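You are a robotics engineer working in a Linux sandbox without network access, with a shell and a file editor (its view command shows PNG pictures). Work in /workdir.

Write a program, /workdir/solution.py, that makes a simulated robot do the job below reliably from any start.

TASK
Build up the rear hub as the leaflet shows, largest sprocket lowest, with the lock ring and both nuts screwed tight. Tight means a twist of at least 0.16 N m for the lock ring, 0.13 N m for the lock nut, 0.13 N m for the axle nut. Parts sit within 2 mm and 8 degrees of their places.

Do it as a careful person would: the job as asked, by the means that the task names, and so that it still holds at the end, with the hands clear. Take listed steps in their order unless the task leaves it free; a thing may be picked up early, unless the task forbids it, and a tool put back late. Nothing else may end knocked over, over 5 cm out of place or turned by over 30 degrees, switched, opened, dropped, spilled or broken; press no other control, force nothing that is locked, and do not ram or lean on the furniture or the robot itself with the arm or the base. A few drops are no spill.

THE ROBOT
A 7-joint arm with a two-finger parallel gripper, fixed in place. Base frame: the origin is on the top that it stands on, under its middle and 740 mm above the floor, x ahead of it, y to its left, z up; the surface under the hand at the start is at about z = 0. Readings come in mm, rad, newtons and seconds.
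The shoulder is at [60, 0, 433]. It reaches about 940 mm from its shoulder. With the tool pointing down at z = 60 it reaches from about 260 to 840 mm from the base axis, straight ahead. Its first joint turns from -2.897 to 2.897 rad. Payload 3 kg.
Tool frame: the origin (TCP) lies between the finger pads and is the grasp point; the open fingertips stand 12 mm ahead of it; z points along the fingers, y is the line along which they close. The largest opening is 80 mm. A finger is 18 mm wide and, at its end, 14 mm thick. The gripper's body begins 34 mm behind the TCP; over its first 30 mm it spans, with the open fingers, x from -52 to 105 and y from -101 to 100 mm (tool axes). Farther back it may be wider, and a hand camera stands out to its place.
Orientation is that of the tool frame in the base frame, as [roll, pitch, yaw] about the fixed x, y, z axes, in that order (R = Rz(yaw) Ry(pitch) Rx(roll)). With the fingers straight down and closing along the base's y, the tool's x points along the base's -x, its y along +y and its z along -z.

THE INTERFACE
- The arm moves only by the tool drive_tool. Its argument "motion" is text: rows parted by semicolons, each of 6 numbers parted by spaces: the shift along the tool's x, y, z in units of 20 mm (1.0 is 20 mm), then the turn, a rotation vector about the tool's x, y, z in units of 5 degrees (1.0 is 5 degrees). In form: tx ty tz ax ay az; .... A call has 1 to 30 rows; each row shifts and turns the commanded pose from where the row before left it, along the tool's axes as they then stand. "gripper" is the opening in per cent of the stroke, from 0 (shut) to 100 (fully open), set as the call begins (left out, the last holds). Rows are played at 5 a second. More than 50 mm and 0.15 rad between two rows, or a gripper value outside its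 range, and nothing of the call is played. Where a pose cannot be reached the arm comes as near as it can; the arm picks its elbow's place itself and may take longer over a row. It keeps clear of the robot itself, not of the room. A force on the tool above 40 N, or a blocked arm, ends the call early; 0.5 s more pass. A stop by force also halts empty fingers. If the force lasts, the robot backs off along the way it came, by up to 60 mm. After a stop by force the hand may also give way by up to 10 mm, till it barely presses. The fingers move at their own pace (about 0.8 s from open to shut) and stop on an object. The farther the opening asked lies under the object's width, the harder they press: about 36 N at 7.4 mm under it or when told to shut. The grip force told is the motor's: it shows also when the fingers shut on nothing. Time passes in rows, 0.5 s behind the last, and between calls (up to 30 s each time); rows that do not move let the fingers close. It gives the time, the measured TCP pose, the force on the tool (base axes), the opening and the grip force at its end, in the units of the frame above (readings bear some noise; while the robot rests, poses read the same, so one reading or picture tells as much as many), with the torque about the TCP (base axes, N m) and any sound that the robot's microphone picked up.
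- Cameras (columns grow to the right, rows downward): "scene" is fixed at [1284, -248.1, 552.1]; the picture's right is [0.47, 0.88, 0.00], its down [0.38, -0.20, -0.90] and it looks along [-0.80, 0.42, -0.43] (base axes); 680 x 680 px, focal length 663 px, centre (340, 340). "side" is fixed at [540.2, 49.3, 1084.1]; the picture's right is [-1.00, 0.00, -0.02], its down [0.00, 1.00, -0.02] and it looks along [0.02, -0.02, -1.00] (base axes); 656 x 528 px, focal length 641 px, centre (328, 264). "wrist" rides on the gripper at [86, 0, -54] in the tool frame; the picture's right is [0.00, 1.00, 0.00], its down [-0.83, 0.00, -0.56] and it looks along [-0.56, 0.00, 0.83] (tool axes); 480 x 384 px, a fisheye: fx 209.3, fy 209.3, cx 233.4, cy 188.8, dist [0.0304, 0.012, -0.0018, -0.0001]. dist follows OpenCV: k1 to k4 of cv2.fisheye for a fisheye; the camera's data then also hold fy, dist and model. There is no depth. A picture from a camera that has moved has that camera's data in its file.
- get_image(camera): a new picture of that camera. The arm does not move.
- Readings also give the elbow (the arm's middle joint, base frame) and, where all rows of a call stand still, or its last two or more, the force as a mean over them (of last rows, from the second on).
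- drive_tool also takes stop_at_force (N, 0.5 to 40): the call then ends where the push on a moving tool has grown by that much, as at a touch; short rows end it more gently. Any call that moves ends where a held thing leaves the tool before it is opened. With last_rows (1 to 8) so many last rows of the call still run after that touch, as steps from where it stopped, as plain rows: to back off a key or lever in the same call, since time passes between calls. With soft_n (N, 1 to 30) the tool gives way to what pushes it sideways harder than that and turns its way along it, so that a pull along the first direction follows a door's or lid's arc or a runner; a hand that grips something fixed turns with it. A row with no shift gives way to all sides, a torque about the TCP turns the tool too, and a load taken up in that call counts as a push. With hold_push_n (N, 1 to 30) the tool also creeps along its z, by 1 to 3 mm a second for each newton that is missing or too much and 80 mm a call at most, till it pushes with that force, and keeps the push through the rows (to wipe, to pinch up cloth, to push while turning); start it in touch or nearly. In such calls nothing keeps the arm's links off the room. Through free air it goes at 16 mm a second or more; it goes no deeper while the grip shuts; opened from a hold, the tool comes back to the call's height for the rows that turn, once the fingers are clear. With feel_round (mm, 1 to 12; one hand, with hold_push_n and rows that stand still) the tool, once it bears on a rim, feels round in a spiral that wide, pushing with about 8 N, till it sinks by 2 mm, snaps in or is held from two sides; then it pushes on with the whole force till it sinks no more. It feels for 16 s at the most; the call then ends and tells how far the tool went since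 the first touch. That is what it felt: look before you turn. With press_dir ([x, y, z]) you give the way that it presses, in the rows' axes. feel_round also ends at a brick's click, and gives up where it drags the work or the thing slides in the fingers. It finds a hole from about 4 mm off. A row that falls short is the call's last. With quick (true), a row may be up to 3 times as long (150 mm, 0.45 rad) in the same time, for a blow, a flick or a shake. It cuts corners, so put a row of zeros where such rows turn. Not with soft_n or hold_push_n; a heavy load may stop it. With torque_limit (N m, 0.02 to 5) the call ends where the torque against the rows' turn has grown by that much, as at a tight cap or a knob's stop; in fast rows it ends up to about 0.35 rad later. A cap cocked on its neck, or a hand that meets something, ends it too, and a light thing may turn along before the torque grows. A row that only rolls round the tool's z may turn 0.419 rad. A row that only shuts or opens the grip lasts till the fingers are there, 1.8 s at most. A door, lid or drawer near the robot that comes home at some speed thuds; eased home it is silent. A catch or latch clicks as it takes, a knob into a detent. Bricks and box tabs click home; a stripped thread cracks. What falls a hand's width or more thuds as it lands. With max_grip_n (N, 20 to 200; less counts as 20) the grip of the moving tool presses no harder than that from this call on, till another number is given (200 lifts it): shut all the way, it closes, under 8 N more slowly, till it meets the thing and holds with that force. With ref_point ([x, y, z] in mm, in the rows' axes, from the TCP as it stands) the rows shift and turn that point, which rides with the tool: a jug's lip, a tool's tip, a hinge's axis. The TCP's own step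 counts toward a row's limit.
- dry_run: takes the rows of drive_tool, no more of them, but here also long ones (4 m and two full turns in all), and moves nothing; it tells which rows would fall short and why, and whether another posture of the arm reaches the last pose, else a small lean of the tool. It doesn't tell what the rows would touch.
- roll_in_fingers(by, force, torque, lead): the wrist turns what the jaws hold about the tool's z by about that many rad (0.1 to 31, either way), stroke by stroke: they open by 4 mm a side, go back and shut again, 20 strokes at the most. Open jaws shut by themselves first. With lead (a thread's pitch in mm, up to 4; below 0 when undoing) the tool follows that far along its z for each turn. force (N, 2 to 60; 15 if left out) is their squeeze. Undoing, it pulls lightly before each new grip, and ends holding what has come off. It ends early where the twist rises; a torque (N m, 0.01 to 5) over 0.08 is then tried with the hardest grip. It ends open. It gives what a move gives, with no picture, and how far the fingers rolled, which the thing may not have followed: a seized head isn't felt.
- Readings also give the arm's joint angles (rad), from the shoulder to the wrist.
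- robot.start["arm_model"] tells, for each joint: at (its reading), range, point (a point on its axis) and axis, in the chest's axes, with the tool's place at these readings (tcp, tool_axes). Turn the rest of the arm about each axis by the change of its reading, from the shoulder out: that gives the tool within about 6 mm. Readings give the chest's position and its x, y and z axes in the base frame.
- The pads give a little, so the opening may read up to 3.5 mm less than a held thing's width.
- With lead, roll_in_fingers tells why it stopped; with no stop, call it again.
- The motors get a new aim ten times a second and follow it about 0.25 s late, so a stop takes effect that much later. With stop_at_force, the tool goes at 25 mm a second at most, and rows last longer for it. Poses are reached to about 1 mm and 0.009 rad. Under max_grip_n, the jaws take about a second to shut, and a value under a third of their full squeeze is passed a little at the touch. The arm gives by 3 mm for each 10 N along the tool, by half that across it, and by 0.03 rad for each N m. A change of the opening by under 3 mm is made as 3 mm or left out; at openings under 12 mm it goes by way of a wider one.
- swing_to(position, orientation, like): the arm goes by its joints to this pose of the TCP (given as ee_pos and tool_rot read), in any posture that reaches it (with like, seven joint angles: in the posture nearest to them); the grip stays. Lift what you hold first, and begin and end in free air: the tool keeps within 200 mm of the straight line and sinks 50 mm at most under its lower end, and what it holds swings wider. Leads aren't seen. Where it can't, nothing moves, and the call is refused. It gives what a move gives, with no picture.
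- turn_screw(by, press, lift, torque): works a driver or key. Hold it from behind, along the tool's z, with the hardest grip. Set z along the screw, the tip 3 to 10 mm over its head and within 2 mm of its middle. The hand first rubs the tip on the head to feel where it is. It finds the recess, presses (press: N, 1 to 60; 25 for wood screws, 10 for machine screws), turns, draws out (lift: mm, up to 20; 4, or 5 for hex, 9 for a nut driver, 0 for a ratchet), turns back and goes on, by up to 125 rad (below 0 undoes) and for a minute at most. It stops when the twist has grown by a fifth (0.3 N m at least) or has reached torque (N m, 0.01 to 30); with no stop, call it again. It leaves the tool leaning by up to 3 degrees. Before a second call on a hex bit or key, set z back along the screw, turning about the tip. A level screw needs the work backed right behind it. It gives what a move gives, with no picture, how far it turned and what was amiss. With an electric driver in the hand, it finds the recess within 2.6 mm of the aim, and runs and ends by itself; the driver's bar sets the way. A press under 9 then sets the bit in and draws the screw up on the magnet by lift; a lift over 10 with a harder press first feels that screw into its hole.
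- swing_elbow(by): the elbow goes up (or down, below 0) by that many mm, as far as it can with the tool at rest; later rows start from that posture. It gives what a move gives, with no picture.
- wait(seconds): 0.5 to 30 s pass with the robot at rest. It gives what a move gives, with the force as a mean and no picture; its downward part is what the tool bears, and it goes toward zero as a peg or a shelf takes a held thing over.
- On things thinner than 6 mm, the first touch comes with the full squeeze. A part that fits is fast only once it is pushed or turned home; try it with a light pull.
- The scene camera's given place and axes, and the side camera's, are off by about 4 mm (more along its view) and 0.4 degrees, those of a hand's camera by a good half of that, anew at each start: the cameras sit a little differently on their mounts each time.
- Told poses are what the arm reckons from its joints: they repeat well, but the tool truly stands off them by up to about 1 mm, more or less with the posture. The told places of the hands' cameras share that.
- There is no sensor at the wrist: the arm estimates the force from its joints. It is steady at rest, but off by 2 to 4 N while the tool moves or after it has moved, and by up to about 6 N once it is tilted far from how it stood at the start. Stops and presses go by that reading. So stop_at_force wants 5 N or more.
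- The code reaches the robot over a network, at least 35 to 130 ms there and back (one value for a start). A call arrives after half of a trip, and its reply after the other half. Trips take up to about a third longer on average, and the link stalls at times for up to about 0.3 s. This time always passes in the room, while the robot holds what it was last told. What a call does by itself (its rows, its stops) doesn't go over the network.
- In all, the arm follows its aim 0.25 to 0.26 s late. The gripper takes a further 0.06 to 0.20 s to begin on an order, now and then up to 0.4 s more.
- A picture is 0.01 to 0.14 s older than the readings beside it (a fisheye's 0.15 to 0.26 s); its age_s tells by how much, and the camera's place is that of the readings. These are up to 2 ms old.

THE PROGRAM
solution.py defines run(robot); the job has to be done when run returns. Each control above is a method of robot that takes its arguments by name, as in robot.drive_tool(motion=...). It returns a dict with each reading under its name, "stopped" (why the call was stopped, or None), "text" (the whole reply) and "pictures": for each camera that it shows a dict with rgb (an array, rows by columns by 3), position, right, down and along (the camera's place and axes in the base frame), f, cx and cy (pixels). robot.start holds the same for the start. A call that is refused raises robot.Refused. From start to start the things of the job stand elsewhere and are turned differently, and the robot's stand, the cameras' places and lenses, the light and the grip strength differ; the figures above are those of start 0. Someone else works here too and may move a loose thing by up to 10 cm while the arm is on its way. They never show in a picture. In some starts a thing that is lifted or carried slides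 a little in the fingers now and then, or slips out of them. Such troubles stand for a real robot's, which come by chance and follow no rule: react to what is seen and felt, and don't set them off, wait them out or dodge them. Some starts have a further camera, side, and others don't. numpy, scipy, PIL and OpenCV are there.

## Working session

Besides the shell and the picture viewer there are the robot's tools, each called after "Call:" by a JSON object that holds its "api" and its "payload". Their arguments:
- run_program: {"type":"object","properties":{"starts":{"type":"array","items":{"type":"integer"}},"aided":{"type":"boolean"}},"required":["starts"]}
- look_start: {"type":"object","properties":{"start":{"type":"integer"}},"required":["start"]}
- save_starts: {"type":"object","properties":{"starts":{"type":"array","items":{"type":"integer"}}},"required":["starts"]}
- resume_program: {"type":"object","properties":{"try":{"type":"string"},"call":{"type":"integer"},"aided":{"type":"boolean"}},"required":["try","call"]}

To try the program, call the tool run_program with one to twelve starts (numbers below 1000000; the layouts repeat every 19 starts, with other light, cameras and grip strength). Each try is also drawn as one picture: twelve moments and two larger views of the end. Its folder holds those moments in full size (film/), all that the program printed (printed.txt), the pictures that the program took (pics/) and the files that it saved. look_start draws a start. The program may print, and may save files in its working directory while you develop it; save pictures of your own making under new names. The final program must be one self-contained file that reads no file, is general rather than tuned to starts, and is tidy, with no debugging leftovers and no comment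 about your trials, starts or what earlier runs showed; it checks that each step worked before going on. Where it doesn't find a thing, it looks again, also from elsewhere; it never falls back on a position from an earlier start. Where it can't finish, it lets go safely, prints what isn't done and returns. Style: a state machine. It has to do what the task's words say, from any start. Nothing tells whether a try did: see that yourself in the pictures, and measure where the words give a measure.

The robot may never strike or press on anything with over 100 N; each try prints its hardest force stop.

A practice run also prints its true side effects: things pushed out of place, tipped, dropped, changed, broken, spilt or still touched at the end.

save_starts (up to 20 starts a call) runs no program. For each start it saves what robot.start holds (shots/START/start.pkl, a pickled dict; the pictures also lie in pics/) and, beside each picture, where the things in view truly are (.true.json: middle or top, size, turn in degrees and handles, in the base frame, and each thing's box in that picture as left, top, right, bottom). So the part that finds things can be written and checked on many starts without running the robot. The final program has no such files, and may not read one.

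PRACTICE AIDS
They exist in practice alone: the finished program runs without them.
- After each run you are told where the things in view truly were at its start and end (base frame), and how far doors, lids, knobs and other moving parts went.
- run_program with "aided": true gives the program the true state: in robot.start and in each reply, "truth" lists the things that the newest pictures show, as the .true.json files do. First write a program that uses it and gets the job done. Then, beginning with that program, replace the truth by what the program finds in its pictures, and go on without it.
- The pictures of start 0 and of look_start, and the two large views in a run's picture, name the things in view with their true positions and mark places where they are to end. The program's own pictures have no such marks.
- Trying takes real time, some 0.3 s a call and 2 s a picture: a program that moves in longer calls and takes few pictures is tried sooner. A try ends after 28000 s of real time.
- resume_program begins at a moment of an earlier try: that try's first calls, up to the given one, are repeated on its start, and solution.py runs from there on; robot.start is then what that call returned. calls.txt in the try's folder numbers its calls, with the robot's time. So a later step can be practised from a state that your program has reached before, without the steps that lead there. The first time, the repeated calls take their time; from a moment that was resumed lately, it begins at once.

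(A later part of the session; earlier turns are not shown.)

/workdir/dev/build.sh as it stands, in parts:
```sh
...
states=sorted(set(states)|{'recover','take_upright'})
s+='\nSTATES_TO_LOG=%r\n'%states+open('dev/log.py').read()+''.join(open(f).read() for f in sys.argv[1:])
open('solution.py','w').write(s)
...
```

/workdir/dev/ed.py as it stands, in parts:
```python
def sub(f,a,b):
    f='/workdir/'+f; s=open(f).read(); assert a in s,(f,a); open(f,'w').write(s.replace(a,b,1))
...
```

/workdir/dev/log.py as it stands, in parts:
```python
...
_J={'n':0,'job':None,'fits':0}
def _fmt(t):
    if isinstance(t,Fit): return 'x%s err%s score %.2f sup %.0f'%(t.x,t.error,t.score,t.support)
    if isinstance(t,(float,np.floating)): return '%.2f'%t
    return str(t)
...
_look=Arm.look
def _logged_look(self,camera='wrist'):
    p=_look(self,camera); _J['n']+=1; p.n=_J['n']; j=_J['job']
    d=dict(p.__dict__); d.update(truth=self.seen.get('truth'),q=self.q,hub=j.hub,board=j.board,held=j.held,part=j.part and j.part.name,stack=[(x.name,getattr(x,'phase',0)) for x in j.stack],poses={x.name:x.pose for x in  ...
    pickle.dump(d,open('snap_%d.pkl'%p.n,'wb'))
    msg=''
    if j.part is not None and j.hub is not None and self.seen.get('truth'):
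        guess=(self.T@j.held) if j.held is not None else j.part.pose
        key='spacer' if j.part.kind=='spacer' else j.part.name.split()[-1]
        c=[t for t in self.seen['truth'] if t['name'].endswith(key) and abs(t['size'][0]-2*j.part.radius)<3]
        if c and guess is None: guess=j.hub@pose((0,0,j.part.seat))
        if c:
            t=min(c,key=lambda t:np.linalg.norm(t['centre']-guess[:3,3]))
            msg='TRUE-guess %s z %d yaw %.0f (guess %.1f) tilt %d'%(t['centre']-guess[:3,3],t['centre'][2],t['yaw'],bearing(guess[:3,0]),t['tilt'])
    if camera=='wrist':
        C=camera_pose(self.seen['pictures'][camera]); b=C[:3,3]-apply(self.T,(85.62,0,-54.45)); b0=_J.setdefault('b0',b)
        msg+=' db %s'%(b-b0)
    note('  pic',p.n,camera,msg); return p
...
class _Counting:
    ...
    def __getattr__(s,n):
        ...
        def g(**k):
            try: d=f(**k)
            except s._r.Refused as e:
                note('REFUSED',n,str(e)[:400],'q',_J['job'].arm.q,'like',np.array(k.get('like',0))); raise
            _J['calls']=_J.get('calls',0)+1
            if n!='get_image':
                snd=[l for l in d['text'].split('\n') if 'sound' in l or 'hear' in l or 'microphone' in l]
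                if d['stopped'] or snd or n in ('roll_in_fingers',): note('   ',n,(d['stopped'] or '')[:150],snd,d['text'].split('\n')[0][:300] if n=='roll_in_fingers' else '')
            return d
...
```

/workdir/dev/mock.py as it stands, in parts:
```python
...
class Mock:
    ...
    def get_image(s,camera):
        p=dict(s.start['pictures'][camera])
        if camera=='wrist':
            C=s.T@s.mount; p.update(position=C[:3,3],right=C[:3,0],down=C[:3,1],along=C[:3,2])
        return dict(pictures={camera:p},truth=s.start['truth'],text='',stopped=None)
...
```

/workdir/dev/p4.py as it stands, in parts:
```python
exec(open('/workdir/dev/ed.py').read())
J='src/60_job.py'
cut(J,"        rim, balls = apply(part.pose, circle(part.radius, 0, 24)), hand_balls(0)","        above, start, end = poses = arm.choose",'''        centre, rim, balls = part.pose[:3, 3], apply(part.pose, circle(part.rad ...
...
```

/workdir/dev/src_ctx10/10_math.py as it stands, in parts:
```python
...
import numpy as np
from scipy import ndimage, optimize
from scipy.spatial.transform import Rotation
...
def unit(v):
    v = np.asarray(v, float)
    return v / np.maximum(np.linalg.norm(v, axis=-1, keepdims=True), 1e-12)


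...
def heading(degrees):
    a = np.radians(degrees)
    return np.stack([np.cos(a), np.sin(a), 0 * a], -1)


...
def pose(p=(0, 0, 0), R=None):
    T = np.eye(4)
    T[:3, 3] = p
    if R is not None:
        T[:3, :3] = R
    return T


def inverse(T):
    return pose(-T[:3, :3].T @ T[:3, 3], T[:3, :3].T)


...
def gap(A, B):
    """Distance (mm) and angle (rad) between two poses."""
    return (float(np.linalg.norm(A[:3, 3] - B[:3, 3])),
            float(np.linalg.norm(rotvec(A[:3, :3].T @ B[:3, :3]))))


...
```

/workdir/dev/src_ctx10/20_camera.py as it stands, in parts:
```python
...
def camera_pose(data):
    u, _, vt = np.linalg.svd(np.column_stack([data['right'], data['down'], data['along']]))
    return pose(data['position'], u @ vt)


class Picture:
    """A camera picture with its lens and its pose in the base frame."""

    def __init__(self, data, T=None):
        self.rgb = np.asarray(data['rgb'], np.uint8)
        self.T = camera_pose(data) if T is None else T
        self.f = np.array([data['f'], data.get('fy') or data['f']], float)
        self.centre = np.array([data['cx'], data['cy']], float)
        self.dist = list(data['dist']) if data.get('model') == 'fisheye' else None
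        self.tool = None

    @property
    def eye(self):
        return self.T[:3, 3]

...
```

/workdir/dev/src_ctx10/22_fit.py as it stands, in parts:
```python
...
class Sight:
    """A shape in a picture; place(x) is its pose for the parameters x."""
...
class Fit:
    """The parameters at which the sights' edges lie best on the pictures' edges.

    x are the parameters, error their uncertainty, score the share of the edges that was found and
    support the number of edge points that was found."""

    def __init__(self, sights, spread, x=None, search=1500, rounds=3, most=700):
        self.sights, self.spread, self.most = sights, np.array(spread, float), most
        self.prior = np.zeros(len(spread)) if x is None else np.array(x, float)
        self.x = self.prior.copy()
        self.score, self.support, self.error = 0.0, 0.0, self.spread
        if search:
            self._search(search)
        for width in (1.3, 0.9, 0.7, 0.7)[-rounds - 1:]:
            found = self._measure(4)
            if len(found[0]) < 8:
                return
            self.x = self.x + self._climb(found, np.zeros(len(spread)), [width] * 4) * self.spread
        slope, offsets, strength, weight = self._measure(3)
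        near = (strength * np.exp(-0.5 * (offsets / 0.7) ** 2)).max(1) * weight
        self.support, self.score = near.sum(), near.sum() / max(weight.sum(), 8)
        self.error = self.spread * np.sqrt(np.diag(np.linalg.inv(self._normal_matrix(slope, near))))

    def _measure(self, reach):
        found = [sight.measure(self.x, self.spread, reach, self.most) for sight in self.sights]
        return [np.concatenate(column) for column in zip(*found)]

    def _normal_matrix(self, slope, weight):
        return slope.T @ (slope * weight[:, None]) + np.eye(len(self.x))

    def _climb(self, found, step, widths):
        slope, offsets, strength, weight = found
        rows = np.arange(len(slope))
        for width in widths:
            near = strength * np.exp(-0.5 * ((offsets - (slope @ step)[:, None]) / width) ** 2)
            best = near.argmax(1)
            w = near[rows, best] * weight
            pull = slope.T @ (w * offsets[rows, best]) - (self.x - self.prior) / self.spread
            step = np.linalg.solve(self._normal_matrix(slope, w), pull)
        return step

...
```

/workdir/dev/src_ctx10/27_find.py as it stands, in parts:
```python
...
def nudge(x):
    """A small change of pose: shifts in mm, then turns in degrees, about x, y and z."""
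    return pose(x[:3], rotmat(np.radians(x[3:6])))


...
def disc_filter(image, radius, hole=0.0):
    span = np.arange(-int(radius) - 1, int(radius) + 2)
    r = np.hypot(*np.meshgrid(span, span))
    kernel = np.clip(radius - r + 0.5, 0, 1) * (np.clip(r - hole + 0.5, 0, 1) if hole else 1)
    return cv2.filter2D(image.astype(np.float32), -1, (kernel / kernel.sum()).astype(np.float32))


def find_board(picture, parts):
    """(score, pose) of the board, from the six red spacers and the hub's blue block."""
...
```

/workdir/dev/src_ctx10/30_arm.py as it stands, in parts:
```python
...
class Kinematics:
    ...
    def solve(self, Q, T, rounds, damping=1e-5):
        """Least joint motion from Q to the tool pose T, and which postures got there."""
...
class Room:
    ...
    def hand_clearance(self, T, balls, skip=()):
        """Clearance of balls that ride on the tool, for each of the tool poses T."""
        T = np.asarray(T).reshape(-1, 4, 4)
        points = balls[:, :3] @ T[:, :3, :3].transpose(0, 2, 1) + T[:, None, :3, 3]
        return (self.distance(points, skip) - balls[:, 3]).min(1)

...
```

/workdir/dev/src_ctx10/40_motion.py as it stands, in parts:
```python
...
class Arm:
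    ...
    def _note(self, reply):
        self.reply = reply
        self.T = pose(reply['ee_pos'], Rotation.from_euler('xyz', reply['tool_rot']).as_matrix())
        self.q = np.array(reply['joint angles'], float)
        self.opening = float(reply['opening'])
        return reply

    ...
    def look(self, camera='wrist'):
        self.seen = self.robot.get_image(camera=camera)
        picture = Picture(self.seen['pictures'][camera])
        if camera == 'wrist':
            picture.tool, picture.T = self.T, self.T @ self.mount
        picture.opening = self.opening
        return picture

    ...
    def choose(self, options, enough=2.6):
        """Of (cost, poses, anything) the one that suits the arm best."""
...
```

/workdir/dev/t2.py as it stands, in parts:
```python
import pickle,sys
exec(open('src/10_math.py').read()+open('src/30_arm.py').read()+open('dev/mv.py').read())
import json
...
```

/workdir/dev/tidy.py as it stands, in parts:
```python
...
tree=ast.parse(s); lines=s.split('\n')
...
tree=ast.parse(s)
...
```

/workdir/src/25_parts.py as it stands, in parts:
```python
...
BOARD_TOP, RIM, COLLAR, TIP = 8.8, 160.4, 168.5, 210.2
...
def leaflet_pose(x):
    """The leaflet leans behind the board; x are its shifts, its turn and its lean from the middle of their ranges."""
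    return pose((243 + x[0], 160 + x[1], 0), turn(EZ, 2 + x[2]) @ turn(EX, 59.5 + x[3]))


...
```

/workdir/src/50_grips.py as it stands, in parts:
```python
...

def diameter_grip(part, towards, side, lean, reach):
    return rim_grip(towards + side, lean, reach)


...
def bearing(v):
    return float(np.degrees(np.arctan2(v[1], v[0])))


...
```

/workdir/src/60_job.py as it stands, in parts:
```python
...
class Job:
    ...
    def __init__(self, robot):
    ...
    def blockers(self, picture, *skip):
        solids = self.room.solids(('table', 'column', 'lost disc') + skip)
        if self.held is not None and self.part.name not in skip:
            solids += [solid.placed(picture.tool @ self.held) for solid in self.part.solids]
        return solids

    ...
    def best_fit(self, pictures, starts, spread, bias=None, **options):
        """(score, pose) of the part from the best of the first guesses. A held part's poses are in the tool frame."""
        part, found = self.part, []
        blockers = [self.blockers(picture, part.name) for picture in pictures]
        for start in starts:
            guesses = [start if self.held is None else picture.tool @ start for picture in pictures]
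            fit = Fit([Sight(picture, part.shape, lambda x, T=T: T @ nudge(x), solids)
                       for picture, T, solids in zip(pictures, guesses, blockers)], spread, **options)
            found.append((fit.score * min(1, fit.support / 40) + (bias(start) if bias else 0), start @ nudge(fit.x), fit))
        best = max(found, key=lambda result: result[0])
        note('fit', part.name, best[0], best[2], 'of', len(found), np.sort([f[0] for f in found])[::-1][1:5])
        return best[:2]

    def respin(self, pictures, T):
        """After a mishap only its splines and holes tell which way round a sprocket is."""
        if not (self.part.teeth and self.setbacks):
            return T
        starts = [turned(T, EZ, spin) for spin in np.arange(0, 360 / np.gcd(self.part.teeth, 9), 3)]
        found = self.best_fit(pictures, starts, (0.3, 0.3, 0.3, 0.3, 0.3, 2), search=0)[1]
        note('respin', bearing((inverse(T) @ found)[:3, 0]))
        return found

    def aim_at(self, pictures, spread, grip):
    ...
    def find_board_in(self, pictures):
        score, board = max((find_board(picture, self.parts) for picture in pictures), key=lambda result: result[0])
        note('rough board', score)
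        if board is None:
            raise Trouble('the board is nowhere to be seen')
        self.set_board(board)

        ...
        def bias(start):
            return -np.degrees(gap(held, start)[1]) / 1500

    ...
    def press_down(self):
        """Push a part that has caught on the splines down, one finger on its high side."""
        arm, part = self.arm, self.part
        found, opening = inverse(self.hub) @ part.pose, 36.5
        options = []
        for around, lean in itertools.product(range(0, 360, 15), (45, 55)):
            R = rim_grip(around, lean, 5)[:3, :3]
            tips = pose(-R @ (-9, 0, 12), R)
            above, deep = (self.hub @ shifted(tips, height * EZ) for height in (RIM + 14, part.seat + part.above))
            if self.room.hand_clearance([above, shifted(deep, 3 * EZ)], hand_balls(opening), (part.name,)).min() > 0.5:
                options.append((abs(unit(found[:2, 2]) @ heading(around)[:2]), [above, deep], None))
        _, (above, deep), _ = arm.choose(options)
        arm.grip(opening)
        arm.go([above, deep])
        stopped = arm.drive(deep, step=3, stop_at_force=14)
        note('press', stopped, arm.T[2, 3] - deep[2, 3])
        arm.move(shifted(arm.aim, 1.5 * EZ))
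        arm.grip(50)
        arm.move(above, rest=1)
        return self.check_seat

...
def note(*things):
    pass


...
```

```bash
cd /workdir && cat > /tmp/p.py <<'E'
exec(open('/workdir/dev/ed.py').read())
import re
sub('src/10_math.py','from scipy import ndimage, optimize','from scipy import ndimage')
sub('src/22_fit.py','''    x are the parameters, error their uncertainty, score the share of the edges that was found and
    support the number of edge points that was found."""''','''    x are the parameters, score is the share of the edges that was found and support the number of edge points found."""''')
sub('src/22_fit.py','self.score, self.support, self.error = 0.0, 0.0, self.spread','self.score = self.support = 0.0')
sub('src/22_fit.py','''        self.error = self.spread * np.sqrt(np.diag(np.linalg.inv(self._normal_matrix(slope, near))))
''','')
sub('src/22_fit.py','''        slope, offsets, strength, weight = self._measure(3)''','''        _, offsets, strength, weight = self._measure(3)''')
sub('src/22_fit.py','''    def _normal_matrix(self, slope, weight):
        return slope.T @ (slope * weight[:, None]) + np.eye(len(self.x))

''','')
sub('src/22_fit.py','np.linalg.solve(self._normal_matrix(slope, w), pull)','np.linalg.solve(slope.T @ (slope * w[:, None]) + np.eye(len(step)), pull)')
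s=open('/workdir/src/40_motion.py').read().replace('_note(','_read(')
s=s.replace('''        self.seen = self.robot.get_image(camera=camera)
        picture = Picture(self.seen['pictures'][camera])
''','''        picture = Picture(self.robot.get_image(camera=camera)['pictures'][camera])
''')
open('/workdir/src/40_motion.py','w').write(s)
sub('src/20_camera.py','''    def __init__(self, data, T=None):
        self.rgb = np.asarray(data['rgb'], np.uint8)
        self.T = camera_pose(data) if T is None else T
''','''    def __init__(self, data):
        self.rgb = np.asarray(data['rgb'], np.uint8)
        self.T = camera_pose(data)
''')
sub('src/20_camera.py','        self.tool = None\n','        self.tool = self.opening = None\n')
J='src/60_job.py'
sub(J,'''        score, board = max((find_board(picture, self.parts) for picture in pictures), key=lambda result: result[0])
        note('rough board', score)
''','''        _, board = max((find_board(picture, self.parts) for picture in pictures), key=lambda result: result[0])
''')
sub(J,'''            found.append((fit.score * min(1, fit.support / 40) + (bias(start) if bias else 0), start @ nudge(fit.x), fit))
        best = max(found, key=lambda result: result[0])
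        note('fit', part.name, best[0], best[2], 'of', len(found), np.sort([f[0] for f in found])[::-1][1:5])
        return best[:2]
''','''            found.append((fit.score * min(1, fit.support / 40) + (bias(start) if bias else 0), start @ nudge(fit.x)))
        note('fit', part.name, 'of', len(found), np.sort([f[0] for f in found])[::-1][:5])
        return max(found, key=lambda result: result[0])
''')
sub(J,'''        found = self.best_fit(pictures, starts, (0.3, 0.3, 0.3, 0.3, 0.3, 2), search=0)[1]
        note('respin', bearing((inverse(T) @ found)[:3, 0]))
        return found
''','''        return self.best_fit(pictures, starts, (0.3, 0.3, 0.3, 0.3, 0.3, 2), search=0)[1]
''')
sub(J,'''                options.append((abs(unit(found[:2, 2]) @ heading(around)[:2]), [above, deep], None))
        _, (above, deep), _ = arm.choose(options)
''','''                options.append((abs(unit(found[:2, 2]) @ heading(around)[:2]), [above, deep]))
        above, deep = arm.choose(options)[1]
''')
sub('dev/log.py',"'x%s err%s score %.2f sup %.0f'%(t.x,t.error,t.score,t.support)","'x%s score %.2f sup %.0f'%(t.x,t.score,t.support)")
sub('dev/log.py',"    p=_look(self,camera); _J['n']+=1;","    p=_look(self,camera); self.seen=_J['seen']; _J['n']+=1;")
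sub('dev/log.py',"            _J['calls']=_J.get('calls',0)+1\n","            _J['calls']=_J.get('calls',0)+1\n            if n=='get_image': _J['seen']=d\n")
E
python /tmp/p.py; grep -n "Picture(" dev/*.py | head; python dev/tidy.py; awk 'length>135{print FILENAME": "FNR": "$0}' src/*.py | grep -v "note("
```

```text
dev/d.py:9:        p=Picture(d); p.tool=d.get('T'); p.opening=d.get('opening'); p.truth=d.get('truth'); return p
dev/t10.py:7:        t=time.time(); s,B=find_board(Picture(st['pictures'][c]),parts)
dev/t68.py:17:    st=cam.start(s); p=Picture(st['pictures']['scene']); im=gam(p.rgb,.7).copy(); W=apply(B_of(s),pts)
unused arg diameter_grip part
2432 lines; longest 155
src/25_parts.py: 92:         Part('washer', 'ring', ring_shape(5.4, (10.9, -1), (10.9, 1)), 10.9, 196.5, pose((185, -140, 19.5)), 1.0, look='grey', reach=3.0),
src/27_find.py: 73:         maps[look] = disc_filter(image, radius, (0.8 if look == 'red' else 0.55) * radius) - 1.5 * disc_filter(image, 1.25 * radius + 9, 1.25 * radius + 3)
src/60_job.py: 66:         sights = [Sight(picture, self.hub_shape, on_ground(hub), self.blockers(picture, 'hub', 'board', 'holders')) for picture in pictures]
src/60_job.py: 206:         sights = [Sight(picture, leaflet_shape(), lambda x: self.board @ leaflet_pose(x), self.room.things['hub']) for picture in pictures]
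src/60_job.py: 313:         flat, = best(fit_from(self.resting(part, p, S), (3, 3, 0.7, 0.01, 0.01, spin)) for S in spins for p in (point, other[1][:3, 3]))
src/60_job.py: 330:         seen = [(score, shade, T)] + [(nut.trust, nut.shade, nut.pose) for nut in nuts if nut.pose is not None and gap(nut.pose, T)[0] > 8]
src/60_job.py: 657:             if (self.room.hand_clearance(along[::-2], balls, (part.name,)).min() > 0.5 and self.room.hand_clearance(down, balls).min() > 0.5
src/60_job.py: 658:                     and self.room.hand_clearance(along, balls, (part.name,)).min() > 0.5 and self.room.hand_clearance(down + along, body).min() > 5):
src/60_job.py: 784:         sight = Sight(picture, part.shape, lambda x: picture.tool @ place(x) @ np.diag([1 + x[6]] * 3 + [1]), self.blockers(picture, part.name))
src/60_job.py: 857:         for height, spin in itertools.product(np.arange(part.seat, TIP + part.below, 2.5), (0, 20, 40) if part.kind == 'nut' else (0,)):
src/60_job.py: 860:             fit = Fit([Sight(picture, part.shape, lambda x, T=start: T @ nudge(x), blockers)], (0.2, 0.2, 1, tilt, tilt, 8), search=400, rounds=2)
src/60_job.py: 1035:             sights = [Sight(picture, part.shape, lambda x, T=start: T @ nudge(x), solids) for picture, solids in zip(pictures, blockers)]
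```

```bash
cd /workdir && cat > /tmp/p.py <<'E'
exec(open('/workdir/dev/ed.py').read())
J='src/60_job.py'
sub('src/25_parts.py',"""10.9, 196.5, pose((185, -140, 19.5)), 1.0, look='grey', reach=3.0),""","""10.9, 196.5, pose((185, -140, 19.5)), 1.0,
             look='grey', reach=3.0),""")
sub('src/27_find.py',"""        maps[look] = disc_filter(image, radius, (0.8 if look == 'red' else 0.55) * radius) - 1.5 * disc_filter(image, 1.25 * radius + 9, 1.25 * radius + 3)
""","""        on_it = disc_filter(image, radius, (0.8 if look == 'red' else 0.55) * radius)
        maps[look] = on_it - 1.5 * disc_filter(image, 1.25 * radius + 9, 1.25 * radius + 3)
""")
sub(J,"""self.blockers(picture, 'hub', 'board', 'holders')) for picture in pictures]""","""self.blockers(picture, 'hub', 'board', 'holders'))
                  for picture in pictures]""")
sub(J,"""lambda x: self.board @ leaflet_pose(x), self.room.things['hub']) for picture in pictures]""","""lambda x: self.board @ leaflet_pose(x), self.room.things['hub'])
                  for picture in pictures]""")
sub(J,"""(3, 3, 0.7, 0.01, 0.01, spin)) for S in spins for p in (point, other[1][:3, 3]))""","""(3, 3, 0.7, 0.01, 0.01, spin))
                     for S in spins for p in (point, other[1][:3, 3]))""")
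sub(J,"""        seen = [(score, shade, T)] + [(nut.trust, nut.shade, nut.pose) for nut in nuts if nut.pose is not None and gap(nut.pose, T)[0] > 8]
""","""        seen = [(score, shade, T)]
        seen += [(nut.trust, nut.shade, nut.pose) for nut in nuts if nut.pose is not None and gap(nut.pose, T)[0] > 8]
""")
sub(J,"""            if (self.room.hand_clearance(along[::-2], balls, (part.name,)).min() > 0.5 and self.room.hand_clearance(down, balls).min() > 0.5
                    and self.room.hand_clearance(along, balls, (part.name,)).min() > 0.5 and self.room.hand_clearance(down + along, body).min() > 5):
""","""            checks = ((along[::-2], balls, (part.name,), 0.5), (down, balls, (), 0.5), (along, balls, (part.name,), 0.5),
                      (down + along, body, (), 5))
            if all(self.room.hand_clearance(poses, hand, skip).min() > margin for poses, hand, skip, margin in checks):
""")
sub(J,"""@ np.diag([1 + x[6]] * 3 + [1]), self.blockers(picture, part.name))""","""@ np.diag([1 + x[6]] * 3 + [1]),
                      self.blockers(picture, part.name))""")
sub(J,"""        for height, spin in itertools.product(np.arange(part.seat, TIP + part.below, 2.5), (0, 20, 40) if part.kind == 'nut' else (0,)):
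""","""        spins = (0, 20, 40) if part.kind == 'nut' else (0,)
        for height, spin in itertools.product(np.arange(part.seat, TIP + part.below, 2.5), spins):
""")
sub(J,"""            fit = Fit([Sight(picture, part.shape, lambda x, T=start: T @ nudge(x), blockers)], (0.2, 0.2, 1, tilt, tilt, 8), search=400, rounds=2)
""","""            sight = Sight(picture, part.shape, lambda x, T=start: T @ nudge(x), blockers)
            fit = Fit([sight], (0.2, 0.2, 1, tilt, tilt, 8), search=400, rounds=2)
""")
sub(J,"""            sights = [Sight(picture, part.shape, lambda x, T=start: T @ nudge(x), solids) for picture, solids in zip(pictures, blockers)]
            fits.append""","""            sights = [Sight(picture, part.shape, lambda x, T=start: T @ nudge(x), solids)
                      for picture, solids in zip(pictures, blockers)]
            fits.append""")
sub('src/50_grips.py',"""def diameter_grip(part, towards, side, lean, reach):
""","""def diameter_grip(_part, towards, side, lean, reach):
    \"\"\"Both pads stand on a thin part's rim.\"\"\"
""")
E
python /tmp/p.py; python dev/tidy.py; cat dev/mock.py; python -c "
import sys; sys.path.insert(0,'/workdir'); import solution"; rm -rf __pycache__
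```

```text
unused arg diameter_grip _part
2444 lines; longest 135
import sys,os,pickle,json,importlib.util,numpy as np,time
from scipy.spatial.transform import Rotation
def load(path='/workdir/solution.py'):
    spec=importlib.util.spec_from_file_location('sol',path); S=importlib.util.module_from_spec(spec); spec.loader.exec_module(S); return S
class Mock:
    class Refused(Exception): pass
    def __init__(s,S,i):
        s.S=S; s.start=pickle.load(open(f'/workdir/shots/{i}/start.pkl','rb'))
        s.start['truth']=json.load(open(f'/workdir/shots/{i}/pics/000_side.true.json'))['things']
        s.kin=S.Kinematics(s.start); s.q=np.array(s.start['joint angles']); s.T=S.pose(s.start['ee_pos'],Rotation.from_euler('xyz',s.start['tool_rot']).as_matrix())
        s.mount=S.inverse(s.T)@S.camera_pose(s.start['pictures']['wrist']); s.t=0; s.op=80.; s.calls=0; s.held=None
    def reply(s,**k):
        s.calls+=1
        return dict(stopped=None,text='',t=s.t,ee_pos=list(s.T[:3,3]),tool_rot=list(Rotation.from_matrix(s.T[:3,:3]).as_euler('xyz')),force=[0,0,0],wrist_torque=[0,0,0],opening=s.op,finger_force=0,pictures={},**{'joint angles':list(s.q)},**k)
    def drive_tool(s,motion,gripper=None,**k):
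        rows=[np.array(r.split(),float) for r in motion.split(';')]; assert 1<=len(rows)<=30
        if gripper is not None: s.op=gripper*.8
        for r in rows:
            assert np.linalg.norm(r[:3])*20<=50.01 and (np.radians(np.linalg.norm(r[3:])*5)<=0.1501 or (np.abs(r[3:5]).max()<1e-4 and abs(np.radians(r[5]*5))<=.419)),r
            T=s.T@s.S.pose(r[:3]*20,s.S.rotmat(np.radians(r[3:]*5)))
            p,ok=s.kin.follow(s.q[None],[s.T,T]); s.q=p[0,-1]; s.T=T; s.t+=.2
            if not ok[0]: print('MOCK: row falls short')
        s.t+=.6; return s.reply()
    def swing_to(s,position,orientation,like):
        s.T=s.S.pose(position,Rotation.from_euler('xyz',orientation).as_matrix()); q=s.kin.solve(np.array([like]),s.T,5)[0][0]; s.t+=1+1.5*np.abs(q-s.q).max(); s.q=q; return s.reply()
    def roll_in_fingers(s,**k): s.t+=5; return s.reply()
    def wait(s,seconds): s.t+=seconds; return s.reply()
    def get_image(s,camera):
        p=dict(s.start['pictures'][camera])
        if camera=='wrist':
            C=s.T@s.mount; p.update(position=C[:3,3],right=C[:3,0],down=C[:3,1],along=C[:3,2])
        return dict(pictures={camera:p},truth=s.start['truth'],text='',stopped=None)
if __name__=='__main__':
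    S=load(); os.makedirs('/tmp/mock',exist_ok=True); os.chdir('/tmp/mock')
    for i in sys.argv[1:]:
        print('== start',i); m=Mock(S,int(i)); S.run(m); print('calls',m.calls,'t',m.t)
```

```bash
cd /workdir && cat >> dev/tidy.py <<'E'
import symtable, builtins
top=symtable.symtable(s,'s','exec'); known={x.get_name() for x in top.get_symbols() if x.is_assigned() or x.is_imported() or x.is_namespace()}|set(dir(builtins))
def walk(t):
    for x in t.get_symbols():
        if x.is_global() and x.is_referenced() and x.get_name() not in known: print('UNDEFINED',t.get_name(),x.get_name())
    for c in t.get_children(): walk(c)
walk(top)
for cls in [n for n in tree.body if isinstance(n,ast.ClassDef)]:
    have={n.name for n in cls.body if isinstance(n,ast.FunctionDef)}|{t.id for n in cls.body if isinstance(n,ast.Assign) for t in n.targets}
    uses=[n for n in ast.walk(cls) if isinstance(n,ast.Attribute) and isinstance(n.value,ast.Name) and n.value.id=='self']
    have|={n.attr for n in uses if isinstance(n.ctx,ast.Store)}
    for n in uses:
        if n.attr not in have: print('NO ATTR',cls.name,n.attr)
E
python dev/tidy.py; timeout 250 python dev/mock.py 0 2>&1 | tail -20; rm -rf __pycache__
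```

```text
unused arg diameter_grip _part
2444 lines; longest 135
== start 0
Setback with the board: the board can not be made out.
Setback with the board: the board can not be made out.
Setback with the board: the board can not be made out.
Setback with the board: the board can not be made out.
Setback with the board: the board can not be made out.
Setback with the board: the board can not be made out.
Setback with the board: the board can not be made out.
Setback with the board: the board can not be made out.
Setback with the board: the board can not be made out.
Setback with the board: the board can not be made out.
Setback with the board: the board can not be made out.
Not fitted: spoke guard, 28 tooth sprocket, spacer 1, 24 tooth sprocket, spacer 2, 21 tooth sprocket, spacer 3, 18 tooth sprocket, spacer 4, 16 tooth sprocket, spacer 5, 14 tooth sprocket, spacer 6, 12 tooth sprocket, lock ring, dust seal, axle sleeve, lock nut, washer, axle nut.
calls 14 t 20.59999999999998
```

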